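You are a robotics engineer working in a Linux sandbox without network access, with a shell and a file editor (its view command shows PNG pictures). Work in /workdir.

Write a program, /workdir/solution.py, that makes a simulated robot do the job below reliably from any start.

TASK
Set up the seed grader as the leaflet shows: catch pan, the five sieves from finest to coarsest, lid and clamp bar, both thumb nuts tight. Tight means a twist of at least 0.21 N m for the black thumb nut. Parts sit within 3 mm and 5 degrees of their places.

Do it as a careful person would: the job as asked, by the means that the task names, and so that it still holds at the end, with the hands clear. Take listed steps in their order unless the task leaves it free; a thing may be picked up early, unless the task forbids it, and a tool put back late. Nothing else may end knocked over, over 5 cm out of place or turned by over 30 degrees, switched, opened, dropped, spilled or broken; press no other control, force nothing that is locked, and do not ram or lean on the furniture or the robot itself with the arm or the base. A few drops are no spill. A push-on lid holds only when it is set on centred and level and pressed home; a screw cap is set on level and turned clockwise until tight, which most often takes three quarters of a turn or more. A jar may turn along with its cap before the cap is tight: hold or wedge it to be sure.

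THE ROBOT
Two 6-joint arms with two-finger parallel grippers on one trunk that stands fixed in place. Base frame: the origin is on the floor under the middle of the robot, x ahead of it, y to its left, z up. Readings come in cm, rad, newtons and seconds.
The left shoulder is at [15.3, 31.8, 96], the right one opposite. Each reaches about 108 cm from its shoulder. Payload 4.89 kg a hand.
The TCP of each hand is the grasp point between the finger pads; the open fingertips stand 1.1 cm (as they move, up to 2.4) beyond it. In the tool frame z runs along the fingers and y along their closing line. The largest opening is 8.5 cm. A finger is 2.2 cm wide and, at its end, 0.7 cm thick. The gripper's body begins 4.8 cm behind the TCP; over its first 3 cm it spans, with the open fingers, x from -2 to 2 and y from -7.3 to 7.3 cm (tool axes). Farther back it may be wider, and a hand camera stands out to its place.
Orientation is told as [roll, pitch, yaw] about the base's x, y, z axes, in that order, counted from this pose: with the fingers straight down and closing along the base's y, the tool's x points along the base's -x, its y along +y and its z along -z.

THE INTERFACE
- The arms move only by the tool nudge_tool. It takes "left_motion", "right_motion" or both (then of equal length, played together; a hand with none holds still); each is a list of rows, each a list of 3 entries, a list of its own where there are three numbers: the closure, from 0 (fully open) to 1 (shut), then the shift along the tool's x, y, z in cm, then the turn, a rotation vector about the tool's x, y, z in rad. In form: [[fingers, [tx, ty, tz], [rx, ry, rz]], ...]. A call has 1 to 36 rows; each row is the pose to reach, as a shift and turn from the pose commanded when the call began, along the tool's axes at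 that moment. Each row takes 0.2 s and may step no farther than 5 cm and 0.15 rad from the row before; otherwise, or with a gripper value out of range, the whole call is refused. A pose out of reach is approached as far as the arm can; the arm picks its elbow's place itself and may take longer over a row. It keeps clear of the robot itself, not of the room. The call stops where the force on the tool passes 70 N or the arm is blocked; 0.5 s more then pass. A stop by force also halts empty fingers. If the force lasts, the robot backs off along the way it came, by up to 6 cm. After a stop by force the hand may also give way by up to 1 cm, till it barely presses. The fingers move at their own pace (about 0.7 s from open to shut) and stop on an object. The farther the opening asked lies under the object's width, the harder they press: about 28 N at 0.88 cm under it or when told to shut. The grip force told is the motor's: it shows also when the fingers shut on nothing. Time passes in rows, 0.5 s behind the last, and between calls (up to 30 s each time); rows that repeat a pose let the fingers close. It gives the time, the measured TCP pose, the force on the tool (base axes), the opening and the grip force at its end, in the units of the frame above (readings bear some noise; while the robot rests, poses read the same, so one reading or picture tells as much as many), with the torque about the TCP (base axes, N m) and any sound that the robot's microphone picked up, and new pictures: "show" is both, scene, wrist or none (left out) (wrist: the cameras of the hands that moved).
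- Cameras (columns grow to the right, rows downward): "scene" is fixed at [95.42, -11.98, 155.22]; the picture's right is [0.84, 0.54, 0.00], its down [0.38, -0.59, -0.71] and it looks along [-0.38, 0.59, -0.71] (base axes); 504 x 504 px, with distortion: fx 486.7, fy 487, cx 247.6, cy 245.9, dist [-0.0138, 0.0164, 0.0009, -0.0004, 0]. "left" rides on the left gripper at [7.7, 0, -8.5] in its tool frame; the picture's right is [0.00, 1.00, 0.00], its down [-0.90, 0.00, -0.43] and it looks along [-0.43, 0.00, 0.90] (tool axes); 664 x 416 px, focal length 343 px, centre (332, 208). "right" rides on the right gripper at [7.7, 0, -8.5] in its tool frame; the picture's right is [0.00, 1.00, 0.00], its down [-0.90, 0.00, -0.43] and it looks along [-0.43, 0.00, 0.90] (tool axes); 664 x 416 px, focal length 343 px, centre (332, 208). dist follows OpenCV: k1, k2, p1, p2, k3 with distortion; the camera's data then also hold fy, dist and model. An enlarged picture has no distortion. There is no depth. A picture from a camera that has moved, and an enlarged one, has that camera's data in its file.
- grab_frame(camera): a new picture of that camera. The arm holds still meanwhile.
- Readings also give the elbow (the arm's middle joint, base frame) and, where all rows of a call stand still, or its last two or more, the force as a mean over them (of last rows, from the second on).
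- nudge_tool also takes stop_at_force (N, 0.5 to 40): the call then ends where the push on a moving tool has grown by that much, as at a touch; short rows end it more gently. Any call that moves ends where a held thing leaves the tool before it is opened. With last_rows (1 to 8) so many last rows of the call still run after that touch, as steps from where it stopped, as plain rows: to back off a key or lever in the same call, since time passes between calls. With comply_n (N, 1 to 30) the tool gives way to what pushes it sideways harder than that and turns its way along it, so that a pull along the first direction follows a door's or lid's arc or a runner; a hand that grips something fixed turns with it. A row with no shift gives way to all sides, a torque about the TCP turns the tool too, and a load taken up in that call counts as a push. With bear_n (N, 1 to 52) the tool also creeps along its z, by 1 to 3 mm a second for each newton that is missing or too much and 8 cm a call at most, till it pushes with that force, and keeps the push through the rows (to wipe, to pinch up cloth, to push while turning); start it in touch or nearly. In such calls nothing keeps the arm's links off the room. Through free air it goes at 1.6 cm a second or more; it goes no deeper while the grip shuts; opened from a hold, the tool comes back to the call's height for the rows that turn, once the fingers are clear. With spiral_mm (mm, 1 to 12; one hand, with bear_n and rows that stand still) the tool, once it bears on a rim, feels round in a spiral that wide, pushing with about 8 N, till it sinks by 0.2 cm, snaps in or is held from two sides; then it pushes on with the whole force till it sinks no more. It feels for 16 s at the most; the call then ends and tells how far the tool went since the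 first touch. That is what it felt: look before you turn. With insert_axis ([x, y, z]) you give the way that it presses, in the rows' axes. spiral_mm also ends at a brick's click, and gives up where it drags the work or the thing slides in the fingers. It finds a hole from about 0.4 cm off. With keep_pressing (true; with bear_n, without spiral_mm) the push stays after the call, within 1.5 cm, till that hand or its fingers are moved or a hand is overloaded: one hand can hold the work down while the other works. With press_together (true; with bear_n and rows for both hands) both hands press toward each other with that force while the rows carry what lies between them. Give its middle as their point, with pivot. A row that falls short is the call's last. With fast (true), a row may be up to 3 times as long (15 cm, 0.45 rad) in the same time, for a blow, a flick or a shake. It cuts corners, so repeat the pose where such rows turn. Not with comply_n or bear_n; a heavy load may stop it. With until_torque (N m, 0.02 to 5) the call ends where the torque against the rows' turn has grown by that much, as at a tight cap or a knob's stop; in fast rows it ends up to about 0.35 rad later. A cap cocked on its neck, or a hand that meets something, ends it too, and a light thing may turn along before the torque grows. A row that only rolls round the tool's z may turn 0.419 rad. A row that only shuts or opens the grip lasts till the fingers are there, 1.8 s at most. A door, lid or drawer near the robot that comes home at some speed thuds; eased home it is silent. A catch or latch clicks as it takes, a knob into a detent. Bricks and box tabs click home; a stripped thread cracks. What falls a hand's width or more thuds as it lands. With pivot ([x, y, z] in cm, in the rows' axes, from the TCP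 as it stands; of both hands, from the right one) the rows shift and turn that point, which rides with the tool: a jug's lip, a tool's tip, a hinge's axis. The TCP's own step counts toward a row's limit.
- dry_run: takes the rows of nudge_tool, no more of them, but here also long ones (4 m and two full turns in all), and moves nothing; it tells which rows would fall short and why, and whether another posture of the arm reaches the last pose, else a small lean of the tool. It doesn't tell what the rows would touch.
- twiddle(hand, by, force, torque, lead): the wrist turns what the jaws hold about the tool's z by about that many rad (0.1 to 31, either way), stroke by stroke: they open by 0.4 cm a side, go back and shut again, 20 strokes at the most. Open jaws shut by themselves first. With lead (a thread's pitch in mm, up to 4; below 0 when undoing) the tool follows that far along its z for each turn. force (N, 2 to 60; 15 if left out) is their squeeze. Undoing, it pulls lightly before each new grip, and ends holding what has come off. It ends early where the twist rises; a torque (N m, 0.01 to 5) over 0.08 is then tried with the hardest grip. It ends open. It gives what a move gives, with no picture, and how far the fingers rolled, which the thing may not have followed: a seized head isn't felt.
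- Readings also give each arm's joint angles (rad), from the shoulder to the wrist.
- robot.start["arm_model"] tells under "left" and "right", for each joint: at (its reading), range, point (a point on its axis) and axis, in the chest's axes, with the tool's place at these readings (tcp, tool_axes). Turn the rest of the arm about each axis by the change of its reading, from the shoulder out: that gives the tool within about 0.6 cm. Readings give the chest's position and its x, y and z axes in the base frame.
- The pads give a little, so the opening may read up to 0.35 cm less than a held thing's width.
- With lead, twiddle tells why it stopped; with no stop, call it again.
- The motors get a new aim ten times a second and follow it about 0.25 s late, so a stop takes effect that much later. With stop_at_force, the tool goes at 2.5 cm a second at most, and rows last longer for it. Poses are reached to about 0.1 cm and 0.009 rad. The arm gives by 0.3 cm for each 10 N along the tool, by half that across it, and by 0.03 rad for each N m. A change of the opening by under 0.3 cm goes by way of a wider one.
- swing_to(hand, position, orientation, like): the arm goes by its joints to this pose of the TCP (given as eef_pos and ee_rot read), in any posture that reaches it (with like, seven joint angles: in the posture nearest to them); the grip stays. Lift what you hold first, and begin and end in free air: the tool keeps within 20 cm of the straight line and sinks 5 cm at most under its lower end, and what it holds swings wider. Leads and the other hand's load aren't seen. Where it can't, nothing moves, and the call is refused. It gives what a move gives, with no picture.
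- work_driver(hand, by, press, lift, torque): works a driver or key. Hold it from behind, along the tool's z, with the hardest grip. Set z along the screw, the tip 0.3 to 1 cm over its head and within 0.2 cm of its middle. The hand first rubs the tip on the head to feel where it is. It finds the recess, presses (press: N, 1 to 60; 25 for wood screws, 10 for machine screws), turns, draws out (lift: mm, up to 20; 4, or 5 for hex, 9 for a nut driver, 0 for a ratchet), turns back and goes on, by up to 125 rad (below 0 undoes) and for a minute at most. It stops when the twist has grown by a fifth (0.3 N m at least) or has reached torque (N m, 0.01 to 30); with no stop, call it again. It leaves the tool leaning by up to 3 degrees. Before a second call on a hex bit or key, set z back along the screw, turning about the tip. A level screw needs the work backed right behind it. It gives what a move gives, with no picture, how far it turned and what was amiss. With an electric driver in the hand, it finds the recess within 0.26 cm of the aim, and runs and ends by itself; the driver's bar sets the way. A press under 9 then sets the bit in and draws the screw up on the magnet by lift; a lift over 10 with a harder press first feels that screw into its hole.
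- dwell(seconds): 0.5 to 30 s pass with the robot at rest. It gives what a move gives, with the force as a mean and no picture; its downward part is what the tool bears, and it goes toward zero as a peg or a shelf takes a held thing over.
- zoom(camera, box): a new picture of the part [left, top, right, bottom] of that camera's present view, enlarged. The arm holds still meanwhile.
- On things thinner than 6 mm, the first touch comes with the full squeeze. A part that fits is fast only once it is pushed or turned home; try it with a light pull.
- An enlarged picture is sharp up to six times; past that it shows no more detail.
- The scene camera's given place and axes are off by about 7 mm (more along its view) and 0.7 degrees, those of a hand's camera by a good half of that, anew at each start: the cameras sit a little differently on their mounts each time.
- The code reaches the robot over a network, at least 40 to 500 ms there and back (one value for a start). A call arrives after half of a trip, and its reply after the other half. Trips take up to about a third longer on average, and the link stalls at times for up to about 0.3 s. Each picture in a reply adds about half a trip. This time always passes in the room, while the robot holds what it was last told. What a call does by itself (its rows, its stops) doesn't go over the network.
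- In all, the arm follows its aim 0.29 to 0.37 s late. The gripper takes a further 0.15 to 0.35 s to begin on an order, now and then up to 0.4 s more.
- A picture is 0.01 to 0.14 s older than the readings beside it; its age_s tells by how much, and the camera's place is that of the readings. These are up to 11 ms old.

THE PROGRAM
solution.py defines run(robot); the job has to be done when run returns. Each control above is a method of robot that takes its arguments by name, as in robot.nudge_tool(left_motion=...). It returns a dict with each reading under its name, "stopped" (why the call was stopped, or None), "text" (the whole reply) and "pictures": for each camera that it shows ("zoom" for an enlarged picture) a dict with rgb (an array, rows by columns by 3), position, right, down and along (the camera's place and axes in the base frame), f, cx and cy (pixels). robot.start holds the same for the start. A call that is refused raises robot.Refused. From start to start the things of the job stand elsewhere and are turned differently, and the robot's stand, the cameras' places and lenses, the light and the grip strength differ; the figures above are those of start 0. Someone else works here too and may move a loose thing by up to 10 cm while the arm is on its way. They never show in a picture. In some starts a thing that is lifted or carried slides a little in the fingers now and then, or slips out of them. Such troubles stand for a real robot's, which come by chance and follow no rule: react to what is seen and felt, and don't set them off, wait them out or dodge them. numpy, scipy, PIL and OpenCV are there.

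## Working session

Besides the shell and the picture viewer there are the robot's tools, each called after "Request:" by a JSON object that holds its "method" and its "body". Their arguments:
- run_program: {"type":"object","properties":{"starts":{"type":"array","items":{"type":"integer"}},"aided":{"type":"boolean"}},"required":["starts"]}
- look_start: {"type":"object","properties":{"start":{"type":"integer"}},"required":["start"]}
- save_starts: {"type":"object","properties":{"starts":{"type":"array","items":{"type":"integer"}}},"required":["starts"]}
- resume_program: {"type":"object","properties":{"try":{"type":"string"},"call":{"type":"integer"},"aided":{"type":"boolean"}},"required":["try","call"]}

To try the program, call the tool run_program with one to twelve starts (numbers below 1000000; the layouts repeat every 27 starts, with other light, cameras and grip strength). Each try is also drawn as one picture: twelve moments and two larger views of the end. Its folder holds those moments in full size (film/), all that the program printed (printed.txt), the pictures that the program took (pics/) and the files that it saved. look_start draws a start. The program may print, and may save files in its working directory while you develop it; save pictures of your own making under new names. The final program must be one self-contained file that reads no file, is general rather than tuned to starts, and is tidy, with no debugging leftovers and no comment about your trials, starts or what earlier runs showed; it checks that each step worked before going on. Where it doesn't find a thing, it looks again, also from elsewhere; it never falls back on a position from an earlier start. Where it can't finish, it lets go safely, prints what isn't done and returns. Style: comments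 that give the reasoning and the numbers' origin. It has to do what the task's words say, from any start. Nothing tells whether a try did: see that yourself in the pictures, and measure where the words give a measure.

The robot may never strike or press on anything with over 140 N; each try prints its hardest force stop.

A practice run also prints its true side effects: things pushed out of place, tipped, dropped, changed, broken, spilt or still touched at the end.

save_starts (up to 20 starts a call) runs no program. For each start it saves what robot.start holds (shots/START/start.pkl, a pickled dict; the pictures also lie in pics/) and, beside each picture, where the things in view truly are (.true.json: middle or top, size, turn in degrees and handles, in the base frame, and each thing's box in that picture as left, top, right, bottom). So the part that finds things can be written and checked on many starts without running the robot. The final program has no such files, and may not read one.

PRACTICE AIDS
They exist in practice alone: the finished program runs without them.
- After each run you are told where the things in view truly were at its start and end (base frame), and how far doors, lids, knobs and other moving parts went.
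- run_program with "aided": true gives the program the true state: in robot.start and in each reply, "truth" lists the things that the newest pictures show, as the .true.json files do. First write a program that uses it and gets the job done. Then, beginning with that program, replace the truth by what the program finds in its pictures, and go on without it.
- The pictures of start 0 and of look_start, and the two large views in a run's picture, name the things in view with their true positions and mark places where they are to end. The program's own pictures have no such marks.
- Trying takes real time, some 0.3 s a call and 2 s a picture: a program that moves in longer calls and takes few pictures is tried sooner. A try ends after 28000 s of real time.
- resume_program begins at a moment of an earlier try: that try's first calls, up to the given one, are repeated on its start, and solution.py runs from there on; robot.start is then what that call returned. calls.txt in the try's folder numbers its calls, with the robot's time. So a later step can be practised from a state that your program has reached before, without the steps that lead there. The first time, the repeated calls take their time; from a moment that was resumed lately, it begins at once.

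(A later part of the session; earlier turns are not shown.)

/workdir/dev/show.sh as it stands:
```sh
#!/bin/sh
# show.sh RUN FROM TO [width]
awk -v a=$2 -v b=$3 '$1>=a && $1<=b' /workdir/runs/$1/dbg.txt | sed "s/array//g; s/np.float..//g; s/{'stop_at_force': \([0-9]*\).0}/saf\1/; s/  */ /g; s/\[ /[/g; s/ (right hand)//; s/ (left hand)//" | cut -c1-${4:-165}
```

```bash
cd /workdir && grep -n "TIGHTEN\|TROUBLE" runs/025_start1/dbg.txt runs/025_start2/dbg.txt runs/025_start5/dbg.txt | cut -c1-200 | head -30; cat runs/026_start1/dbg.txt | cut -c1-170 | sed 's/  */ /g' | head -45
```

```text
runs/025_start1/dbg.txt:68:78 TROUBLE the right hand touched something on its way
runs/025_start1/dbg.txt:72:81 TROUBLE the right hand touched something on its way
runs/025_start1/dbg.txt:76:84 TROUBLE the right hand touched something on its way
runs/025_start1/dbg.txt:80:87 TROUBLE the right hand touched something on its way
runs/025_start1/dbg.txt:375:369 TIGHTEN first nut
runs/025_start1/dbg.txt:489:482 TIGHTEN second nut
runs/025_start2/dbg.txt:336:324 TROUBLE the fingers did not get round the first nut
runs/025_start2/dbg.txt:393:383 TIGHTEN first nut
runs/025_start2/dbg.txt:480:495 TROUBLE the first nut is not on its rod
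runs/025_start2/dbg.txt:519:552 TROUBLE the first nut is nowhere to be seen
runs/025_start2/dbg.txt:557:605 TROUBLE the first nut is nowhere to be seen
runs/025_start2/dbg.txt:596:658 TROUBLE the first nut is nowhere to be seen
runs/025_start2/dbg.txt:634:713 TROUBLE the first nut is nowhere to be seen
runs/025_start2/dbg.txt:672:768 TROUBLE the first nut is nowhere to be seen
runs/025_start5/dbg.txt:315:308 TIGHTEN first nut
runs/025_start5/dbg.txt:410:433 TROUBLE the first nut does not get tight
runs/025_start5/dbg.txt:423:456 TIGHTEN first nut
runs/025_start5/dbg.txt:427:459 TROUBLE the fingers did not get round the first nut
runs/025_start5/dbg.txt:430:461 TROUBLE the right hand touched something on its way
runs/025_start5/dbg.txt:442:481 TROUBLE the stand is nowhere to be seen
runs/025_start5/dbg.txt:450:498 TROUBLE the stand is nowhere to be seen
runs/025_start5/dbg.txt:458:515 TROUBLE the stand is nowhere to be seen
[{'name': 'seed grader stand', 'centre': [88.0, -4.6, 86.6], 'size': [17.0, 11.5, 25.2], 'yaw': -77.0, 'tilt': 0, 'foot_top_z': [74.0, 99.2]}, {'name': 'black thumb nut',
stop 13.0 F [-0.1 -3. 0.1] T [ 0.12 -0.08 -0.26] 3.08 29.2 [(86.6, -77.0), (99.5, -49.0), (98.7, 28.0)] stopped in row 7 (left hand): the torque grew by the amount aske
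step 10.9 F [ 1.1 3.4 -0.1] T [0.35 0.01 0.26] 3.08 28.3 [(86.6, -77.0), (99.5, -49.0), (98.7, 26.0)] []
step 8.1 F [-0.7 2.1 2.2] T [-0.2 0.08 0.24] 3.08 28.4 [(86.6, -77.0), (99.5, -49.0), (98.7, 24.0)] []
step 5.2 F [ 0.7 -2.9 -1.1] T [ 0.04 -0.16 0.19] 3.08 28.2 [(86.6, -77.0), (99.5, -49.0), (98.7, 21.0)] []
 rest 5.0 F [-1. 1.1 0.7] T [-0.45 0.1 0.07] 3.08 28.3 [(86.6, -77.0), (99.5, -49.0), (98.7, 21.0)] []
step 2.4 F [ 0.4 -3.2 0.3] T [ 0.03 -0.11 0.31] 3.15 27.9 [(86.6, -77.0), (99.5, -49.0), (98.7, 19.0)] []
step -0.4 F [ 0.8 1.1 -0.7] T [ 0.01 -0.19 0.29] 3.15 28.0 [(86.6, -77.0), (99.5, -49.0), (98.7, 16.0)] []
step -3.1 F [2.1 3.9 1.7] T [ 0.28 -0.05 0.52] 3.15 28.7 [(86.6, -77.0), (99.5, -49.0), (98.7, 14.0)] []
 rest -3.5 F [0.1 1.7 0. ] T [ 0.18 -0.15 0.17] 3.15 28.4 [(86.6, -77.0), (99.5, -49.0), (98.7, 14.0)] []
step -5.9 F [0.7 2.9 0.3] T [ 0.28 -0.08 0.37] 3.15 28.1 [(86.6, -77.0), (99.5, -49.0), (98.7, 13.0)] []
step -8.9 F [-0.6 3.3 0.3] T [ 0.29 -0.1 0.38] 3.15 29.4 [(86.6, -77.0), (99.5, -49.0), (98.7, 12.0)] []
step -11.9 F [ 0.5 5.3 -0.4] T [ 0.24 -0.02 0.35] 3.15 30.1 [(86.6, -77.0), (99.5, -49.0), (98.7, 12.0)] []
 rest -12.1 F [0.1 3.4 0.2] T [ 0.3 -0.06 0.19] 3.15 30.2 [(86.6, -77.0), (99.5, -49.0), (98.7, 12.0)] []
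step -14.8 F [ 1.3 6.1 -0.2] T [-0.02 0.06 0.35] 3.19 31.2 [(86.6, -77.0), (99.5, -49.0), (98.7, 12.0)] []
step -17.7 F [-1.5 6.5 0.2] T [-0.08 0.11 0.29] 3.19 30.9 [(86.6, -77.0), (99.5, -49.0), (98.7, 11.0)] []
step -20.4 F [ 1. 4.8 -0.9] T [ 0.23 -0.01 0.26] 3.19 30.5 [(86.6, -77.0), (99.5, -49.0), (98.7, 11.0)] []
 rest -20.6 F [-0.2 3.2 -0.5] T [ 0.01 -0.05 0.05] 3.19 30.8 [(86.6, -77.0), (99.5, -49.0), (98.7, 11.0)] []
open -20.7 F [ 1.1 0.3 -0.4] T [0.01 0. 0.04] 4.6 0.1 [(86.6, -77.0), (99.5, -49.0), (98.7, 11.0)] []
shut 34.7 F [ 2.6 -3. 0.3] T [ 0.1 -0.03 -0.12] 3.18 34.4 [(86.6, -77.0), (99.5, -49.0), (98.7, 11.0)] []
stop 27.7 F [-2.5 0.4 -0.9] T [-0.2 0.01 -0.33] 3.07 35.0 [(86.6, -77.0), (99.5, -49.0), (98.7, 11.0)] stopped in row 3 (left hand): the torque grew by the amount aske
step 26.6 F [ 4. -1.2 -0.4] T [ 0.17 -0.15 0.38] 3.07 34.8 [(86.6, -77.0), (99.5, -49.0), (98.7, 11.0)] []
step 23.6 F [ 2.1 -1.2 0.7] T [-0.46 -0.07 0.37] 3.1 34.4 [(86.6, -77.0), (99.5, -49.0), (98.7, 11.0)] []
step 20.9 F [3.6 1.5 0.8] T [-0.21 -0.03 0.59] 3.1 35.4 [(86.6, -77.0), (99.5, -49.0), (98.7, 9.0)] []
 rest 20.5 F [5.5 0.1 0.7] T [ 0.53 -0.05 0.42] 3.1 34.7 [(86.6, -77.0), (99.5, -49.0), (98.7, 8.0)] []
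step 18.3 F [ 4.4 -0.8 0.8] T [ 0.46 -0.08 0.57] 3.1 34.8 [(86.6, -77.0), (99.5, -49.0), (98.7, 7.0)] []
step 14.9 F [ 4.3 -0.8 -0.3] T [ 0.02 -0.16 0.31] 3.15 34.9 [(86.6, -77.0), (99.5, -49.0), (98.7, 7.0)] []
step 12.0 F [-0.5 1.2 0.3] T [-0.22 -0.04 0.27] 3.15 35.1 [(86.6, -77.0), (99.5, -49.0), (98.7, 6.0)] []
 rest 11.7 F [1. 2.9 0.5] T [0.35 0.06 0.34] 3.15 34.8 [(86.6, -77.0), (99.5, -49.0), (98.7, 6.0)] []
step 9.1 F [-3.4 3.9 -0.2] T [-0.18 0. 0.26] 3.19 34.9 [(86.6, -77.0), (99.5, -49.0), (98.7, 6.0)] []
step 6.0 F [-3. 6.2 0.2] T [0.01 0.05 0.38] 3.19 34.9 [(86.6, -77.0), (99.5, -49.0), (98.7, 6.0)] []
step 3.3 F [ 0.1 -0.1 -0.5] T [ 0.18 -0.06 0.19] 3.19 34.1 [(86.6, -77.0), (99.5, -49.0), (98.7, 6.0)] []
 rest 3.0 F [-2.8 1. 0.5] T [-0.19 0.08 0.08] 3.19 34.7 [(86.6, -77.0), (99.5, -49.0), (98.7, 6.0)] []
step 0.2 F [ 2. -1.5 -0.8] T [ 0.25 -0.03 0.18] 3.15 35.1 [(86.6, -77.0), (99.5, -49.0), (98.7, 6.0)] []
step -2.7 F [ 2.3 -2.2 0.1] T [ 0.24 -0.07 0.13] 3.15 35.7 [(86.6, -77.0), (99.5, -49.0), (98.7, 6.0)] []
step -6.0 F [ 3. -2.1 0.1] T [ 0.38 -0.04 -0.02] 3.11 34.8 [(86.6, -77.0), (99.5, -49.0), (98.7, 6.0)] []
 rest -6.1 F [ 2. -2.6 0.4] T [ 0.44 -0.04 -0.17] 3.11 34.9 [(86.6, -77.0), (99.5, -49.0), (98.7, 6.0)] []
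open -6.1 F [-0.1 0.4 0.1] T [ 0. 0. -0.02] 4.6 0.1 [(86.6, -77.0), (99.5, -49.0), (98.7, 6.0)] []
shut 35.3 F [ 2.7 -0.6 -0.2] T [ 0.22 0.02 -0.02] 3.2 34.4 [(86.6, -77.0), (99.5, -49.0), (98.7, 6.0)] []
time_s: 1327.0
left_eef_pos: [86.53, 1.4, 100.84]
left_ee_rot: [-0.012, -0.347, 0.616]
left_force: [2.7, -0.6, -0.2]
left_mean force: [0.17, -0.18, 0.22]
left_wrist_torque: [0.22, 0.02, -0.02]
```

```bash
cd /workdir && dev/show.sh 025_start1 369 420 150 | cut -c1-150; echo; dev/show.sh 025_start1 465 482 150
```

```text
369 SEAT second nut [-0.05 -0. 0. ] 0.71 true [0.08 -0.09 0. ] 0 stand None true (([0.05, -0.06]), (0.2))
369 TIGHTEN first nut
370 r t 878.8 30 [43.87 -41.9 111.96 0. -0. 0. ] e [-0.13 0.1 -0.04] F [0.1 0.5 1.3] T [-0.01 0.01 0.01] g 4.66 
371 l t 886.1 33 [86.87 1.46 105.95 -0. -0.39 0.55] e [0.01 0.05 0.22] F [0.7 0.3 0.4] T [0. 0.04 0.03] g 4.57 
372 l t 888.0 6 [86.97 1.05 103.83 0. -0.35 0.6 ] e [0.09 -0.07 0.4 ] F [-0.7 -0.5 0.8] T [-0.03 -0.02 -0.01] g 4.57 saf7 
373 l t 889.0 1 [86.98 1.04 103.8 0. -0.35 0.6 ] e [0.06 -0.05 0.17] F [0.1 0.2 0.6] T [-0.01 -0.03 -0.01] g 4.57 
374 l t 891.9 11 [86.8 1.1 101.65 0. -0.35 0.6 ] e [-0.08 -0.02 0.07] F [-0.3 -0.9 0.4] T [0.01 0. 0. ] g 4.57 saf4 
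375 SEAT first nut [-0.07 -0.05 0. ] 0.61 true [0.12 -0.02 0. ] 0 stand None true (([0.05, -0.06]), (0.2))
376 l t 893.2 2 [86.67 1.02 101.68 -0.01 -0.35 0.6 ] e [-0.14 -0.06 0.1 ] F [0.1 0.9 0.5] T [-0.03 -0.02 0.03] g 4.57 saf4 
377 l t 894.5 1 [86.72 0.97 101.7 -0.01 -0.35 0.6 ] e [-0.02 -0.08 0.07] F [3. -3.4 0.9] T [-0.05 0. -0.02] g 3.17 
378 l t 895.6 2 [86.72 0.97 101.7 -0.01 -0.35 0.6 ] e [-0.02 -0.08 0.07] F [1.9 -2.7 -0.3] T [-0.02 -0.01 0. ] g 3.17 
379 l t 896.5 1 [86.73 0.96 101.69 -0.01 -0.34 0.6 ] e [-0.04 -0.05 0.07] F [-4.3 -0.7 0.9] T [-0.04 -0.03 -0.01] g 3.17 
380 l t 904.2 35 [86.95 1.35 101.64 0. -0.35 -1.5 ] e [0.18 0.34 0.12] F [5.3 4.6 2.9] T [0. 0.11 0.04] g 3.17 {'until_torque': 0.25} 
381 l t 906.4 1 [86.97 1.35 101.64 0. -0.35 -1.5 ] e [0.2 0.34 0.12] F [-0.6 -0.6 -0.6] T [-0.02 0. 0. ] g 4.63 
382 l t 914.1 35 [86.83 1.02 101.52 -0. -0.35 0.59] e [0.06 0.01 -0.06] F [0. 0.2 -0.2] T [0.03 0.04 0. ] g 4.63 saf7 
383 l t 915.6 1 [86.81 0.98 101.49 -0.01 -0.35 0.6 ] e [0.01 -0.03 -0.06] F [-0.6 -0.5 0.4] T [0. 0. -0.01] g 3.16 
384 l t 923.4 35 [86.9 1.28 101.5 -0. -0.35 -1.5 ] e [0.1 0.27 0.05] F [-2.3 9.1 0.3] T [0.22 -0.28 0.04] g 3.14 {'until_torque': 0.25} 
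385 l t 925.5 1 [86.89 1.32 101.48 0. -0.34 -1.5 ] e [0.09 0.31 0.03] F [0.5 0.6 -0.8] T [-0.04 0. 0.03] g 4.58 
386 l t 933.5 35 [86.78 0.94 101.52 -0. -0.35 0.59] e [-0.02 -0.07 0.01] F [0.3 -0.6 -0.1] T [0.01 -0.01 0.05] g 4.58 saf7 
387 l t 935.0 1 [86.74 1.02 101.56 0. -0.35 0.59] e [-0.05 0.04 0.05] F [-1. 2.3 0.6] T [0.07 0.06 -0.04] g 3.1 
388 l t 936.1 2 [86.74 1.02 101.56 0. -0.35 0.59] e [-0.05 0.04 0.05] F [-2.5 3.1 0. ] T [0.04 0. -0.01] g 3.1 
389 l t 937.0 1 [86.74 1.03 101.56 -0. -0.35 0.59] e [-0.01 0.01 0.04] F [-3.4 -0.3 1.3] T [0.02 -0.01 -0.04] g 3.1 
390 l t 944.7 35 [86.9 1.34 101.51 0. -0.35 -1.5 ] e [0.15 0.32 0.1 ] F [-1.2 6.6 2. ] T [0.2 -0.05 0.03] g 3.1 {'until_torque': 0.25} 
391 l t 946.7 1 [86.89 1.35 101.51 0. -0.35 -1.5 ] e [0.14 0.33 0.1 ] F [0.4 0.9 -0.4] T [0.03 0.02 0.01] g 4.64 
392 l t 954.4 35 [86.7 1.09 101.54 -0.01 -0.35 0.59] e [-0.05 0.07 0.07] F [-0.1 -0.6 0. ] T [0.03 -0.01 -0.03] g 4.64 saf7 
393 l t 956.5 1 [86.73 1.04 101.51 -0.01 -0.35 0.59] e [0. -0.02 0. ] F [0.3 -0.2 -0.4] T [0. 0.03 -0.02] g 3.15 
394 l t 964.2 35 [86.88 1.4 101.45 -0.01 -0.35 -1.49] e [0.15 0.34 0.04] F [-0.3 7.5 0.5] T [0.2 -0.06 0.05] g 3.15 {'until_torque': 0.25} 
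395 l t 966.0 1 [86.88 1.41 101.46 -0.01 -0.35 -1.5 ] e [0.15 0.35 0.05] F [-0.2 0.9 -0.6] T [0.01 0.02 -0.01] g 4.61 
396 l t 973.7 35 [86.78 1.08 101.45 -0.01 -0.35 0.59] e [0.05 0.02 -0.02] F [0.2 -0.2 0.3] T [0.01 0. -0.01] g 4.61 saf7 
397 l t 975.0 1 [86.73 1.11 101.5 -0.01 -0.35 0.59] e [-0.02 0.04 0.04] F [-1.7 1.8 0.4] T [0.05 0.08 0. ] g 3.09 
398 l t 976.1 2 [86.73 1.11 101.5 -0.01 -0.35 0.59] e [-0.02 0.04 0.04] F [-0.3 1.7 0.1] T [0.07 0.06 -0.02] g 3.09 
399 l t 977.1 1 [86.73 1.11 101.5 -0.01 -0.35 0.59] e [-0.02 0.02 0.04] F [-1.3 1. 0.1] T [0.09 0.03 0.01] g 3.09 
400 l t 984.8 35 [86.95 1.42 101.46 -0. -0.34 -1.49] e [0.2 0.33 0.1 ] F [5. 5.7 1.8] T [0.2 0.07 0.04] g 3.09 {'until_torque': 0.25} 
401 l t 987.0 1 [86.97 1.42 101.45 -0.01 -0.34 -1.49] e [0.22 0.33 0.09] F [-0.6 -0.6 -1.5] T [0.01 0. -0.03] g 4.62 
402 l t 994.7 35 [86.84 1.16 101.4 -0. -0.35 0.59] e [0.09 0.07 -0.02] F [0.4 1. -1.2] T [-0.01 0. 0.01] g 4.62 saf7 
403 l t 996.0 1 [86.84 1.18 101.45 -0. -0.35 0.59] e [0.05 0.05 0.04] F [-1.2 1.1 -0.3] T [0.03 0. 0.02] g 3.09 
404 l t 1003.7 35 [86.92 1.4 101.38 -0. -0.35 -1.5 ] e [0.13 0.27 0.07] F [-0.9 7.1 0.9] T [0.19 -0.05 0.02] g 3.09 {'until_torque': 0.25} 
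405 l t 1005.5 1 [86.92 1.41 101.39 -0. -0.35 -1.5 ] e [0.13 0.28 0.08] F [-0.5 0.8 0. ] T [-0.01 -0.03 -0.01] g 4.61 
406 l t 1013.2 35 [86.81 1.06 101.31 -0. -0.35 0.6 ] e [0.02 -0.07 -0.06] F [-0.9 0.6 -0.5] T [0. 0.01 0.03] g 4.61 saf7 
407 l t 1014.5 1 [86.76 1.13 101.36 0. -0.35 0.6 ] e [-0.04 0.04 0.02] F [-1.9 3.1 0.3] T [0.07 0.01 -0.03] g 3.06 
408 l t 1015.6 2 [86.76 1.13 101.36 0. -0.34 0.59] e [-0.04 0.04 0.02] F [-3.3 2.4 0.4] T [0.08 0.04 0.02] g 3.06 
409 l t 1016.5 1 [86.76 1.14 101.36 0. -0.34 0.6 ] e [0.01 0.01 0. ] F [0.4 0.3 -0.6] T [0.05 0.01 0.03] g 3.06 
410 l t 1024.5 35 [86.86 1.39 101.37 0. -0.34 -1.5 ] e [0.11 0.26 0.12] F [-0.3 10.3 2.1] T [0.25 -0.24 0.06] g 3.06 {'until_torque': 0.25} 
411 l t 1026.6 1 [86.82 1.46 101.31 0. -0.34 -1.5 ] e [0.07 0.33 0.06] F [-0.7 0. -0.1] T [0.02 -0.02 -0.02] g 4.6 
412 l t 1034.3 35 [86.7 1.09 101.3 -0.01 -0.35 0.6 ] e [-0.05 -0.04 -0.01] F [0.3 -0.1 -0.1] T [0.02 0. 0. ] g 4.6 saf7 
413 l t 1035.9 1 [86.67 1.13 101.29 -0.01 -0.35 0.6 ] e [-0.05 0.02 -0.02] F [-1.4 1.7 0.6] T [0.07 0.03 0.01] g 3.06 
414 l t 1037.0 2 [86.67 1.13 101.29 -0.01 -0.35 0.6 ] e [-0.05 0.02 -0.02] F [-1.3 1. -0.2] T [0.08 0.03 0. ] g 3.06 
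415 l t 1037.9 1 [86.67 1.13 101.29 -0.01 -0.35 0.6 ] e [-0.04 0.01 -0.01] F [-0.6 0.4 -0.3] T [0.03 0. 0.03] g 3.06 
416 l t 1045.6 35 [86.77 1.54 101.27 -0.01 -0.34 -1.5 ] e [0.06 0.42 0.07] F [2.7 7.9 1.5] T [0.22 0.03 0.02] g 3.06 {'until_torque': 0.25} 
417 l t 1047.8 1 [86.77 1.54 101.27 -0.01 -0.34 -1.5 ] e [0.06 0.42 0.07] F [0.3 -0.7 0.1] T [-0.01 0. 0.01] g 4.59 
418 l t 1055.5 35 [86.77 1.14 101.33 -0.01 -0.35 0.59] e [0.06 0.02 0.07] F [-0.8 0.6 -0.4] T [0.02 -0.03 -0.05] g 4.59 saf7 
419 l t 1057.5 1 [86.68 1.3 101.42 0. -0.35 0.59] e [-0.06 0.17 0.12] F [-4.8 5.8 2.1] T [0.14 -0.07 -0.04] g 3.09 
420 l t 1058.6 2 [86.68 1.3 101.42 -0. -0.35 0.59] e [-0.06 0.17 0.12] F [-3.3 5.5 0.9] T [0.18 -0.08 -0.04] g 3.09 

465 l t 1241.0 1 [86.57 1.41 100.99 -0. -0.35 0.59] e [0.02 -0. 0.05] F [0. 0. -0.3] T [-0.03 -0.04 -0.01] g 3.07 
466 l t 1248.7 35 [86.63 1.51 100.96 -0.01 -0.35 -1.5 ] e [0.08 0.1 0.12] F [5.4 2.5 3.1] T [0. 0.11 0.07] g 3.07 {'until_torque': 0.25} 
467 l t 1250.8 1 [86.64 1.51 100.96 -0.01 -0.35 -1.5 ] e [0.09 0.1 0.12] F [-1. 0.3 0.1] T [-0.03 0.04 0. ] g 4.58 
468 l t 1258.6 35 [86.63 1.37 100.82 -0.01 -0.35 0.6 ] e [0.08 -0.04 -0.08] F [-0.1 0.3 -0.3] T [-0.03 0.02 -0.01] g 4.58 saf7 
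469 l t 1260.1 1 [86.55 1.42 100.86 -0.01 -0.35 0.6 ] e [-0.04 0.03 0. ] F [-2.2 1.4 0.7] T [0.03 0.03 0.01] g 3.08 
470 l t 1261.2 2 [86.55 1.42 100.86 -0.01 -0.35 0.6 ] e [-0.04 0.03 0. ] F [-2.1 2.8 0. ] T [0.01 0.02 0.01] g 3.08 
471 l t 1262.1 1 [86.55 1.42 100.86 -0.01 -0.35 0.6 ] e [-0.01 -0.01 -0. ] F [0.9 -1.1 0.5] T [0.05 0.05 0.01] g 3.08 
472 l t 1264.5 35 [86.54 1.46 100.86 -0.01 -0.35 0.21] e [0. 0. 0.] F [0.3 -2.4 0.5] T [0.02 -0.05 -0.24] g 3.08 {'until_torque': 0.25} stopped in row
473 l t 1266.0 4 [86.54 1.45 100.85 -0. -0.35 0.17] e [0. -0.01 -0.01] F [0.7 3.5 0.3] T [0.29 0.08 0.27] g 3.08 
474 l t 1267.5 4 [86.53 1.46 100.85 -0. -0.35 0.12] e [-0.01 0. -0.01] F [2.5 -0.4 0.3] T [0.43 -0.04 0.21] g 3.08 
475 l t 1269.0 4 [86.53 1.46 100.85 -0. -0.35 0.08] e [-0.01 0. -0.01] F [-0.5 1.4 0.8] T [-0.33 0.1 0.21] g 3.08 
476 l t 1270.6 4 [86.53 1.47 100.85 -0.01 -0.35 0.03] e [-0.01 0.01 -0.01] F [-0.6 -0.3 0.6] T [-0.5 0.13 0.14] g 3.14 
477 l t 1272.1 4 [86.53 1.47 100.85 -0.01 -0.35 -0.02] e [-0.01 0.01 -0.01] F [-0.8 0.9 0.3] T [-0.41 0.11 0.27] g 3.14 
478 l t 1273.6 4 [86.53 1.47 100.85 -0.01 -0.35 -0.07] e [-0.01 0.01 -0.01] F [0.5 4.3 0.3] T [-0.25 0.15 0.5 ] g 3.14 
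479 l t 1275.6 1 [86.54 1.47 100.86 -0. -0.35 -0.07] e [0. 0.01 0. ] F [0.1 0.5 -0.2] T [0. -0.05 -0.01] g 4.64 
480 l t 1278.1 9 [86.11 1.24 104.4 -0.01 -0.33 -0.08] e [0.07 -0.04 -0.01] F [-0.8 0.7 -0.1] T [0.01 -0.01 -0.04] g 4.64 saf7 
481 l t 1280.2 7 [84.48 0.35 109.09 0. -0.35 0.36] e [-0. 0.1 -0.07] F [-0.6 -1.8 0.1] T [-0.01 0. 0.01] g 4.64 
482 SEAT first nut [-0.34 0.34 0. ] 0.66 true [-0.28 0.28 -0.04] 0 stand None true (([-0.15, 0.34]), (1.2))
482 TIGHTEN second nut
```

```bash
cd /workdir && grep -h "reach" runs/025_*/dbg.txt | sed 's/  */ /g' | cut -c1-520 | head -5; echo; dev/show.sh 025_start1 70 100 190; echo;  dev/show.sh 025_start2 315 330 190; grep -h "finger_force" runs/0*/calls.txt | head -3; head -5 runs/025_start1/calls.txt | cut -c1-300
```

```text
318 l t 772.9 39 [ 65.38 65.37 101.27 -0.01 -0. -2.48] e [ 0.03 -0.12 -0.03] F [ 0.5 0.6 -0.1] T [ 0.01 -0.01 0.01] g 4.64 {'stop_at_force': 7.0} ['left hand out of reach, approached as far as the arm can: row 1 (row 1: joint 6 at its end (1 is at the shoulder); short by 0.1 cm and 0.052 rad)']
321 l t 777.0 67 [ 65.37 65.36 101.29 -0.01 -0. -2.48] e [ 0.01 -0.07 0.15] F [-3.5 4.3 2.9] T [0.07 0.02 0.05] g 3.18 {'until_torque': 0.25} ['left hand out of reach, approached as far as the arm can: row 1 (row 1: joint 6 at its end (1 is at the shoulder); short by 0.1 cm and 0.052 rad)']
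324 l t 781.4 39 [ 65.49 65.22 101.27 -0.01 0. -2.48] e [ 0.13 -0.21 0.07] F [ 0.3 -0.3 0. ] T [ 0.03 0. -0.01] g 4.63 {'stop_at_force': 7.0} ['left hand out of reach, approached as far as the arm can: row 1 (row 1: joint 6 at its end (1 is at the shoulder); short by 0.0 cm and 0.052 rad)']
329 l t 788.1 67 [ 65.45 65.29 101.36 -0.02 0. -2.49] e [ 0.1 -0.1 0.21] F [-7.6 8.2 2.4] T [ 0.11 0.05 -0.02] g 3.15 {'until_torque': 0.25} ['left hand out of reach, approached as far as the arm can: row 1 (row 1: joint 6 at its end (1 is at the shoulder); short by 0.1 cm and 0.052 rad)']
332 l t 792.9 39 [ 65.55 65.19 101.34 -0.02 -0. -2.49] e [ 0.2 -0.2 0.13] F [ 0.5 -0.1 -0.2] T [ 0.02 0. -0.01] g 4.64 {'stop_at_force': 7.0} ['left hand out of reach, approached as far as the arm can: row 1 (row 1: joint 6 at its end (1 is at the shoulder); short by 0.1 cm and 0.052 rad)']

70 LOAD catch pan [0. 0. 0.] 0.0 sup [0.62 0.63] TRUE-est (([-0.05, -0.07, 0.07]), 0)
71 r t 205.9 16 [83.15 -7.5 102.32 0. 0.61 2.44] e [0.03 0.01 0. ] F [0.6 -1. -0.4] T [-0.02 -0.02 0.03] g 7.7 
72 LOAD catch pan [0. 0. 0.] 0.0 sup [0.65 0.66] TRUE-est (([-0.04, -0.02, 0.01]), 35)
73 r t 208.1 6 [90.49 -4.29 102.31 0. 0.61 2.44] e [0.07 -0.05 -0.01] F [0. 0.7 -1.4] T [-0.03 0.01 0. ] g 7.7 
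74 LOAD catch pan [0. 0. 0.] 0.0 sup [0.67 0.66] TRUE-est (([-0.09, -0.05, 0.02]), 35)
75 r t 215.5 32 [88.4 -4.51 89.74 0. 0.01 2.55] e [0.13 0. -0.05] F [0.5 0.8 -1.7] T [0. -0.02 0. ] g 7.7 saf7 
76 LOAD catch pan [0.47 -0.03 -0.45] -3.0 sup [0.47 0.73] TRUE-est (([-0.05, 0.02, 0.05]), 3)
77 r t 218.4 18 [85.85 -4.85 90.22 0.01 -0.02 2.72] e [0. -0.19 0.15] F [6.1 2. -0.5] T [-0.12 0.18 -0.32] g 7.7 saf7 stopped in row 9: the force on the tool changed by as much as was asked;
78 r t 220.5 7 [88.37 -4.7 89.87 0. 0. 2.55] e [0.04 -0.19 0.1 ] F [-0.1 -0.3 0.2] T [0.01 -0.04 0. ] g 7.7 saf7 
78 TROUBLE the right hand touched something on its way
79 LOAD catch pan [0. 0. 0.] 0.0 sup [0.73 0.72] TRUE-est (([-0.09, 0.01, 0.02]), 4)
80 r t 223.3 18 [85.79 -4.93 90.31 0.01 -0.03 2.72] e [-0.02 -0.17 0.18] F [5.2 1.7 -1. ] T [-0.1 0.21 -0.33] g 7.7 saf7 stopped in row 9: the force on the tool changed by as much as was ask
81 r t 225.5 7 [88.26 -4.84 90. 0.01 0. 2.54] e [-0.09 -0.23 0.18] F [0. 0.7 -0.7] T [0.02 0.02 0. ] g 7.7 saf7 
81 TROUBLE the right hand touched something on its way
82 LOAD catch pan [0. 0. 0.] 0.0 sup [0.74 0.74] TRUE-est (([-0.13, 0.05, -0.01]), 4)
83 r t 228.3 18 [85.66 -5.07 90.49 0.01 -0.03 2.73] e [0.01 -0.18 0.26] F [5.1 1.7 -1.2] T [-0.1 0.22 -0.31] g 7.7 saf7 stopped in row 9: the force on the tool changed by as much as was aske
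84 r t 230.4 7 [88.08 -4.97 90.14 0.01 0. 2.53] e [-0.23 -0.25 0.23] F [-0.1 0.2 0.2] T [0. 0.01 0.04] g 7.7 saf7 
84 TROUBLE the right hand touched something on its way
85 LOAD catch pan [0. 0. 0.] 0.0 sup [0.74 0.76] TRUE-est (([-0.1 , 0.03, -0.05]), 4)
86 r t 233.1 18 [85.97 -5.17 90.35 0.01 -0.02 2.69] e [-0.02 -0.19 0.06] F [5.9 1.4 -1.9] T [-0.05 0.2 -0.3 ] g 7.7 saf7 stopped in row 8: the force on the tool changed by as much as was ask
87 r t 235.2 6 [88.11 -4.92 90.12 0.01 -0.01 2.53] e [-0.08 -0.07 0.1 ] F [0.1 0.1 -0.6] T [-0.01 0.02 -0.02] g 7.7 saf7 
87 TROUBLE the right hand touched something on its way
88 LOAD catch pan [0. 0. 0.] 0.0 sup [0.74 0.74] TRUE-est (([-0.05, 0.01, 0.07]), 4)
89 r t 240.4 20 [82.87 -8.66 94.38 0.01 0.02 2.81] e [-0.09 -0.22 0.04] F [0.1 -0.8 -0.1] T [-0.01 0.03 0.02] g 7.7 saf7 
90 LOAD catch pan [0. 0. 0.] 0.0 sup [0.76 0.76] TRUE-est (([-0.08, -0.01, 0.02]), 3)
91 r t 243.1 8 [76.97 -16.65 87.47 0. 0.05 2.51] e [0.04 -0.01 0.07] F [-0.3 0.7 -0.7] T [0.01 -0.01 -0.01] g 7.7 
92 LOAD catch pan [0. 0. 0.] 0.0 sup [0.76 0.76] TRUE-est (([-0.05, 0.06, 0.03]), 1)
93 r t 244.8 4 [76.94 -16.72 83.46 0. 0.05 2.51] e [0.01 -0.08 0.06] F [0. -0.4 0.2] T [-0.02 0.01 0.01] g 7.7 
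94 LOAD catch pan [0. 0. 0.] 0.0 sup [0.68 0.67] TRUE-est (([-0.03, -0.01, 0.04]), 1)
95 r t 250.6 24 [76.88 -16.73 77.49 0. 0.05 2.51] e [-0.05 -0.09 -0.01] F [0.4 0.2 -0.4] T [0.01 -0.02 0.03] g 7.7 saf4 
96 r t 253.0 9 [76.98 -16.62 76.92 0. 0.06 2.51] e [0.08 0.06 0. ] F [-0.7 -0.3 0.9] T [-0.02 -0.03 0. ] g 7.7 saf4 stopped in row 9: the force on the tool changed by as much as was asked; t
96 HOME catch pan 0.0 2 [0.05 0.02 0.02 0. 0. -0. ]
97 r t 254.4 1 [76.98 -16.62 76.92 0. 0.06 2.51] e [0.08 0.06 0. ] F [0. -0.3 0.1] T [-0.01 -0.01 0. ] g 8.54 
98 r t 257.3 11 [76.88 -16.63 81.12 0. 0.06 2.51] e [-0.02 0.05 0. ] F [0. 0.9 -0.5] T [0.01 0. 0.01] g 8.54 saf7 
99 r t 264.4 32 [43.93 -41.82 112.07 -0. 0. -0. ] e [-0.07 0.18 0.07] F [0.4 0.2 -0.7] T [0. 0. -0.01] g 8.54 
100 l t 265.3 1 [44.1 42.06 112.17 0. 0. -0. ] e [0.1 0.06 0.17] F [-0.2 0.2 0. ] T [0. -0.02 -0.01] g 8.53 

315 l t 583.6 14 [63.65 50.21 108.08 0.01 0. -0.18] e [0.01 -0. -0.08] F [-0.3 0.2 -0.7] T [-0.01 0. -0.02] g 4.05 
316 SEAT clamp bar [0.06 -0.08 0. ] 0.81 true [0.03 -0.17 0. ] 0 stand None true (([-0.07, -0.07]), (-0.3))
316 PLAN first nut left 6 0.0 None
317 l t 586.4 9 [65.19 38.69 100.58 -0. 0. -0.55] e [-0.02 0.05 -0.01] F [0.3 0.3 0.5] T [-0.04 0.01 -0.02] g 4.05 
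318 l t 589.6 13 [71.64 27.93 83.33 -0.01 0.1 -1.02] e [-0.07 -0.03 -0.1 ] F [0.5 0.9 -0.4] T [0. 0. -0.01] g 4.05 
319 l t 590.7 1 [71.64 27.93 83.33 -0.01 0.1 -1.02] e [-0.07 -0.03 -0.1 ] F [0. 0.4 0.9] T [-0.02 -0.02 0.01] g 4.64 
320 notice {'first nut': ([71.7 , 27.95]), 'second nut': ([77.69, 41.92])}
321 l t 595.2 17 [71.59 27.99 76.88 -0.01 0.1 -1.02] e [-0.11 0.04 -0.05] F [-0.3 1.2 0.9] T [-0.01 -0.01 0. ] g 4.64 saf4 
322 l t 596.5 1 [71.59 27.99 76.87 -0.01 0.1 -1.02] e [-0.05 0.02 -0.04] F [0. 0.4 -0.4] T [-0.03 -0.01 -0.01] g 2.23 
323 l t 597.8 1 [71.59 27.99 76.87 -0.01 0.1 -1.02] e [-0.05 0.02 -0.04] F [-0.2 0. 0.4] T [0.04 0.01 -0.02] g 4.65 
324 l t 601.8 17 [71.65 28.01 83.43 0. 0.1 -1.01] e [-0.05 0.06 -0. ] F [0.3 -0.6 -0.1] T [0.02 0.02 -0.01] g 4.65 saf7 
324 TROUBLE the fingers did not get round the first nut
325 l t 607.3 24 [44.05 41.84 112.03 0. 0. -0. ] e [0.05 -0.16 0.03] F [0.6 -0.7 0.5] T [-0.03 0.01 -0.02] g 4.65 
326 l t 608.6 1 [44.05 41.84 112.02 0. 0. 0. ] e [0.05 -0.16 0.02] F [-0.2 -0.5 -1.1] T [0.01 -0.02 0.01] g 8.54 
1 0.1 s grab_frame
2 4.8 s nudge_tool
3 7.2 s nudge_tool
4 8.1 s nudge_tool
5 8.2 s zoom
```

```bash
cd /workdir && grep -h "HOME clamp" runs/025_*/dbg.txt; for r in 025_start1 025_start2 025_start5 025_start12; do n=$(grep "HOME clamp" runs/$r/dbg.txt | tail -1 | awk '{print $1}'); k=$(grep "HOME clamp" runs/$r/dbg.txt | tail -1| awk '{print $6}'); echo $r; dev/show.sh $r $((n-k+1)) $n 150 | grep -v "^[0-9]* . t [0-9.]* [12] " | sed 's/stopped.*/ST/' | cut -d' ' -f1,5- | head -44; done
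```

```text
319 HOME clamp bar 2.6000000000000085 2 [ 0.05 -0.03 -0.02  0.    0.   -0.  ]
229 HOME clamp bar 2.6000000000000085 2 [ 0.03  0.06 -0.05  0.   -0.    0.  ]
312 HOME clamp bar 2.6000000000000085 96 [ 0.01 -0.1   0.   -0.    0.01 -0.01]
259 HOME clamp bar 2.6000000000000085 36 [ 0.04  0.11 -0.03  0.    0.   -0.  ]
025_start1
318 3 [87.62 -2.14 102.84 0. 0.53 1.78] e [0.01 0.02 0.05] F [0. 0.8 -0.9] T [0.05 0. -0.01] g 2.63 saf4 
319 31 [87.66 -2.19 99.57 0. 0.53 1.78] e [0.05 -0.04 -0. ] F [0.5 -1.3 -0.3] T [0.12 -0.01 -0.03] g 2.63 saf4 ST
319 2.6000000000000085 2 [0.05 -0.03 -0.02 0. 0. -0. ]
025_start2
217 3 [62.28 50.32 102.47 0.01 0.7 -0.53] e [-0.01 -0.03 0.03] F [1.1 0.3 -2.3] T [0. -0.04 -0.02] g 2.6 saf4 
218 31 [62.25 50.31 99.96 0.01 0.7 -0.53] e [-0.03 -0.02 -0. ] F [-1. 0.7 0.5] T [0. 0.04 0. ] g 2.6 saf4 ST
219 3 [62.21 50.32 100.24 -0. 0.7 -0.54] e [-0.05 -0.03 -0.02] F [0.2 0.2 -1.8] T [0. 0.05 0. ] g 2.6 saf4 
220 12 [62.21 50.38 99.94 -0. 0.7 -0.54] e [-0.03 0.04 -0. ] F [0. -0.6 -0.4] T [0.04 0.09 0.03] g 2.6 saf4 ST
221 3 [62.33 50.3 100.18 -0. 0.7 -0.54] e [0.04 0.01 -0.06] F [-0.8 0.3 -0.9] T [0. -0.01 0. ] g 2.6 saf4 
222 12 [62.33 50.32 99.92 -0. 0.71 -0.54] e [0.02 0.02 -0. ] F [0.8 0.1 0.8] T [0.07 0.13 0.02] g 2.6 saf4 ST
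223 3 [62.27 50.32 100.07 0. 0.7 -0.53] e [-0.04 -0.01 0. ] F [0.1 -0.7 -1.1] T [-0.01 0. 0.07] g 2.6 saf4 ST
224 11 [62.31 50.32 99.95 0. 0.7 -0.53] e [-0. -0.01 0. ] F [-0.6 -0.8 0.1] T [-0.01 0.05 0.09] g 2.6 saf4 ST
225 3 [62.16 50.39 100.29 0. 0.7 -0.53] e [-0.07 0.07 0.04] F [0.5 0.3 -0.5] T [-0.02 0.01 0.02] g 2.6 saf4 
226 12 [62.17 50.37 99.98 0. 0.7 -0.53] e [-0.02 0.01 0. ] F [0.2 -0.7 0.1] T [0.01 0.1 0.01] g 2.6 saf4 ST
227 3 [62.33 50.31 100.2 0. 0.7 -0.53] e [-0.01 0.01 -0.08] F [-1.5 -1.8 -0.8] T [-0.06 0.02 -0.13] g 2.6 saf4 
230 12 [62.31 50.31 100.01 0. 0.69 -0.52] e [0.01 0.03 -0. ] F [0.3 -0.4 0.5] T [-0.07 -0.11 -0.05] g 2.6 saf4 ST
231 3 [62.21 50.34 100.33 0. 0.69 -0.54] e [-0.06 -0.06 0.02] F [-1.3 -2.2 -1.6] T [-0.09 -0.03 0.17] g 2.6 saf4 
234 13 [62.21 50.35 99.95 0. 0.7 -0.54] e [0. -0. 0.] F [-0.5 -0.6 -0.3] T [0.04 0.04 0.01] g 2.6 saf4 ST
235 3 [62.21 50.28 100.27 0.01 0.7 -0.54] e [-0.04 0.02 0.02] F [-0.3 -0.2 -1.6] T [-0.01 0.01 0.1 ] g 2.6 saf4 
236 12 [62.29 50.27 99.92 0. 0.7 -0.54] e [0.06 -0. -0. ] F [-1.2 -1. 0.1] T [0.01 0.06 0.02] g 2.6 saf4 ST
237 3 [62.31 50.32 100. 0.01 0.7 -0.53] e [0.03 0.02 -0.03] F [-0.7 -1. -1.5] T [0.02 0.02 -0.02] g 2.6 saf4 ST
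238 10 [62.31 50.33 99.91 0.01 0.7 -0.53] e [0.03 0.03 0. ] F [-1.2 -1.2 -0.2] T [0.01 0.02 -0.01] g 2.6 saf4 ST
239 3 [62.22 50.34 100.16 0. 0.7 -0.53] e [0.02 -0.03 -0.05] F [-0.4 -2.9 -1.1] T [-0.09 0.06 -0.13] g 2.6 saf4 
242 12 [62.21 50.35 100.03 0.01 0.69 -0.52] e [0.01 0.05 0. ] F [-0.2 -0.5 -0.9] T [0. 0.01 -0.02] g 2.6 saf4 ST
243 3 [62.3 50.28 100.33 0. 0.7 -0.54] e [-0.02 0.03 0. ] F [-2.3 -1.6 -0.5] T [-0.08 0.03 0.12] g 2.6 saf4 
246 13 [62.29 50.24 100.04 0.01 0.69 -0.54] e [0.02 -0.01 -0. ] F [-1.2 -0.4 0.5] T [-0.08 -0.05 0.06] g 2.6 saf4 ST
247 3 [62.29 50.28 100.27 0.01 0.7 -0.54] e [-0.01 -0.08 0.05] F [-1.4 -1.4 -0.2] T [-0.03 0.1 0.13] g 2.6 saf4 ST
248 12 [62.31 50.29 100.06 0. 0.7 -0.54] e [0.01 -0.07 0. ] F [0.2 -0.9 -1.8] T [-0.01 -0.05 -0.02] g 2.6 saf4 ST
249 3 [62.27 50.29 100.3 0.01 0.7 -0.52] e [0.08 0.01 -0.06] F [1.4 0.1 -0.7] T [-0.01 0. 0.06] g 2.6 saf4 
250 13 [62.26 50.28 100.03 0.01 0.69 -0.51] e [0.03 -0.01 -0. ] F [-0.4 -0.1 0.8] T [-0.03 -0.11 -0.01] g 2.6 saf4 ST
251 3 [62.32 50.32 100.26 0. 0.7 -0.53] e [-0.07 0.01 -0.07] F [-1.7 -0.5 -1.6] T [-0.07 0.05 0.05] g 2.6 saf4 
254 12 [62.31 50.3 100.03 -0. 0.7 -0.54] e [0.01 -0.01 0. ] F [-0.7 0.4 0.2] T [-0.03 -0.05 0.06] g 2.6 saf4 ST
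255 3 [62.23 50.31 100.3 -0. 0.7 -0.55] e [-0.01 -0.09 0.04] F [-0.8 -2.2 -0.4] T [-0.02 0.02 0.16] g 2.6 saf4 ST
258 12 [62.19 50.29 99.92 0. 0.7 -0.55] e [-0.02 -0.04 0. ] F [-1.1 -1.3 0.4] T [-0.02 0.06 0.09] g 2.6 saf4 ST
259 3 [62.29 50.25 100.24 0. 0.7 -0.54] e [0.02 0.03 0.02] F [-1.3 1.5 -0.7] T [0.03 0.02 -0.01] g 2.6 saf4 
262 12 [62.28 50.26 100.03 0. 0.69 -0.54] e [0.04 -0.02 -0. ] F [-0.1 0.1 0.3] T [-0.04 -0.1 0. ] g 2.6 saf4 ST
263 3 [62.31 50.28 100.17 0. 0.7 -0.53] e [-0.07 -0.13 -0.16] F [-2.1 -0.9 -1.6] T [-0.05 0.04 -0.18] g 2.6 saf4 
266 12 [62.3 50.31 100.06 0. 0.7 -0.53] e [0.02 -0.03 0. ] F [-0.5 0.4 -0.1] T [-0.01 -0.04 0.01] g 2.6 saf4 ST
267 3 [62.22 50.32 100.34 0. 0.7 -0.53] e [0.06 -0.02 -0.02] F [-1.4 -1.6 -1.8] T [-0.1 0.01 0.14] g 2.6 saf4 
270 13 [62.2 50.36 99.94 0.01 0.7 -0.53] e [0.04 0.05 -0. ] F [-0.4 0.1 -0.7] T [0. 0.09 0.02] g 2.6 saf4 ST
271 4 [62.22 50.29 100.07 0. 0.69 -0.54] e [-0.02 0. 0.02] F [-1.1 -3.7 -1.2] T [-0.07 0.02 0.18] g 2.6 saf4 ST
274 10 [62.21 50.3 100.01 0.01 0.7 -0.54] e [-0.02 0.05 0. ] F [0.3 -1.6 0.1] T [0.03 0.05 0.05] g 2.6 saf4 ST
275 4 [62.25 50.39 100.21 0. 0.7 -0.53] e [-0.03 -0.07 -0.1 ] F [-1.1 -4.5 -1.5] T [-0.07 0.02 -0.15] g 2.6 saf4 
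278 12 [62.22 50.39 100. 0. 0.7 -0.53] e [-0. 0.02 0. ] F [-0.1 -1.3 0. ] T [-0.04 0.01 -0.05] g 2.6 saf4 ST
279 3 [62.21 50.4 100. 0. 0.7 -0.53] e [-0.01 0.03 0. ] F [1. -0.9 -0.9] T [-0.03 0.03 -0.02] g 2.6 saf4 ST
280 10 [62.21 50.4 100. 0. 0.7 -0.53] e [-0.01 0.03 0. ] F [0.2 -0.3 0.2] T [-0.01 0.05 -0.01] g 2.6 saf4 ST
281 4 [62.26 50.34 100.06 0. 0.69 -0.53] e [-0.01 -0.03 -0.01] F [-0.9 -3.2 -1.8] T [-0.05 0.02 0.21] g 2.6 saf4 ST
284 11 [62.2 50.34 99.91 0.01 0.7 -0.54] e [-0.05 0.03 0. ] F [-0.9 -1.1 -0.7] T [-0.02 0.09 0.09] g 2.6 saf4 ST
025_start5
224 3 [84.59 -13.86 102.43 0. 0.01 1.71] e [0.03 -0.06 0.04] F [0.4 -0.2 -1.4] T [0.02 0. -0.01] g 2.58 saf4 
225 31 [84.56 -13.82 101.29 0. 0.01 1.71] e [-0.01 0.01 -0. ] F [-0.2 1. -1.1] T [0.04 0. 0.03] g 2.58 saf4 ST
226 3 [84.51 -13.83 101.65 0. 0.01 1.7 ] e [-0.04 -0.02 0.06] F [1.6 2.1 -2.8] T [0.03 -0.04 -0.09] g 2.58 saf4 
229 24 [84.6 -13.81 99.96 -0. 0. 1.71] e [0.06 -0.03 0. ] F [-0.3 -0.3 0. ] T [0.16 0.02 -0.02] g 2.58 saf4 ST
230 3 [84.55 -13.78 100.23 -0. 0. 1.71] e [0.03 -0.02 -0.03] F [0.7 0.5 -1.6] T [-0.01 0.02 -0.04] g 2.58 saf4 
231 13 [84.53 -13.78 99.89 -0. -0.01 1.71] e [-0. -0.01 0. ] F [0.9 -0.8 -0.4] T [0.05 0.02 -0.02] g 2.58 saf4 ST
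232 3 [84.55 -13.81 100.27 0. 0. 1.71] e [0. 0.02 0.08] F [0.5 0.1 -1.2] T [-0.02 -0.01 0.02] g 2.58 saf4 
233 13 [84.52 -13.82 99.97 0. 0.01 1.7 ] e [-0.03 -0. -0. ] F [-0.2 0.1 1.4] T [0.09 0.03 0.01] g 2.58 saf4 ST
234 3 [84.53 -13.82 100.25 0. 0.01 1.7 ] e [-0.04 -0.08 -0.02] F [0.3 0.2 -1.5] T [0. -0.01 0.02] g 2.58 saf4 
235 13 [84.51 -13.72 99.94 0. 0.01 1.7 ] e [-0.04 0.06 -0. ] F [0.5 0.3 -0.3] T [-0.05 -0.03 0. ] g 2.58 saf4 ST
236 3 [84.51 -13.72 100.29 -0. 0.01 1.7 ] e [0.03 0.07 0.05] F [3.3 0.7 -1.4] T [-0.06 -0.02 -0.2 ] g 2.58 saf4 
239 12 [84.54 -13.76 99.91 -0. -0. 1.71] e [-0.02 -0. -0. ] F [0.3 -0.3 -0.6] T [0.08 -0.03 -0.01] g 2.58 saf4 ST
240 3 [84.53 -13.79 99.97 0. 0.01 1.71] e [-0.04 -0.02 -0. ] F [2.4 0.1 -0.6] T [-0.02 -0.06 -0.22] g 2.58 saf4 ST
243 10 [84.58 -13.77 99.89 -0. -0.01 1.71] e [-0.04 0.01 -0. ] F [-1.2 -0.2 0.1] T [0.06 -0.03 0.01] g 2.58 saf4 ST
244 3 [84.51 -13.7 100.14 0. 0. 1.7 ] e [-0.01 0.01 -0.05] F [0.7 -0.5 -1.5] T [0.02 -0.03 -0.07] g 2.58 saf4 
245 12 [84.5 -13.67 99.95 0. 0.01 1.7 ] e [-0.02 0.04 0. ] F [1. -0.4 0.3] T [-0.09 -0.05 -0.05] g 2.58 saf4 ST
246 3 [84.49 -13.74 100.22 0. 0. 1.7 ] e [-0.01 0.11 -0.03] F [-0.2 0.1 -0.3] T [0.01 0. 0.03] g 2.58 saf4 
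247 13 [84.5 -13.83 100.18 0. 0. 1.7 ] e [0. -0.03 0. ] F [-0.1 0. -1.4] T [0.01 0. -0.03] g 2.58 saf4 ST
248 3 [84.59 -13.81 100.46 0. 0. 1.72] e [-0.03 -0.06 -0.02] F [1.6 0.1 -1.8] T [0.02 -0.04 -0.11] g 2.58 saf4 
251 14 [84.59 -13.75 99.96 0. 0.01 1.72] e [-0.03 0.05 -0. ] F [0.9 0.2 0.6] T [-0.07 -0.02 -0.08] g 2.58 saf4 ST
252 3 [84.57 -13.82 100.1 0. 0. 1.72] e [0.01 -0.04 0.02] F [0.5 0.4 -1.7] T [0. -0.01 -0.02] g 2.58 saf4 ST
253 11 [84.61 -13.82 99.92 0. 0.01 1.72] e [0.05 -0.04 0. ] F [0.3 0.1 0.2] T [-0.06 -0.03 0.03] g 2.58 saf4 ST
254 3 [84.6 -13.79 100.22 0. 0. 1.69] e [0.02 0.08 0. ] F [-1.6 2.5 -1.1] T [0.05 0.01 -0.02] g 2.58 saf4 
257 12 [84.56 -13.79 99.96 0. 0.01 1.69] e [-0.02 -0. -0. ] F [0.2 0. 0.6] T [0.04 0.05 -0.02] g 2.58 saf4 ST
258 3 [84.59 -13.72 100.21 0. 0.01 1.7 ] e [0.02 -0.03 -0.05] F [-0.6 -0.6 -0.8] T [0. -0.02 0. ] g 2.58 saf4 
259 13 [84.6 -13.69 99.16 0. 0.01 1.7 ] e [0.02 0.01 -0. ] F [0.2 0.1 0.5] T [0.12 0.04 0. ] g 2.58 saf4 ST
259 2.6000000000000085 36 [0.04 0.11 -0.03 0. 0. -0. ]
025_start12
228 3 [67.82 59.9 102.49 0. -0.01 1.97] e [-0. 0.01 0.03] F [-0.7 0.1 -1.1] T [-0.01 0. -0.01] g 2.62 saf4 
229 31 [67.85 59.95 99.21 0. -0.01 1.97] e [0.03 0.06 -0. ] F [-0.3 1.4 -0.7] T [-0.06 -0.01 0.02] g 2.62 saf4 ST
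229 2.6000000000000085 2 [0.03 0.06 -0.05 0. -0. 0. ]
```

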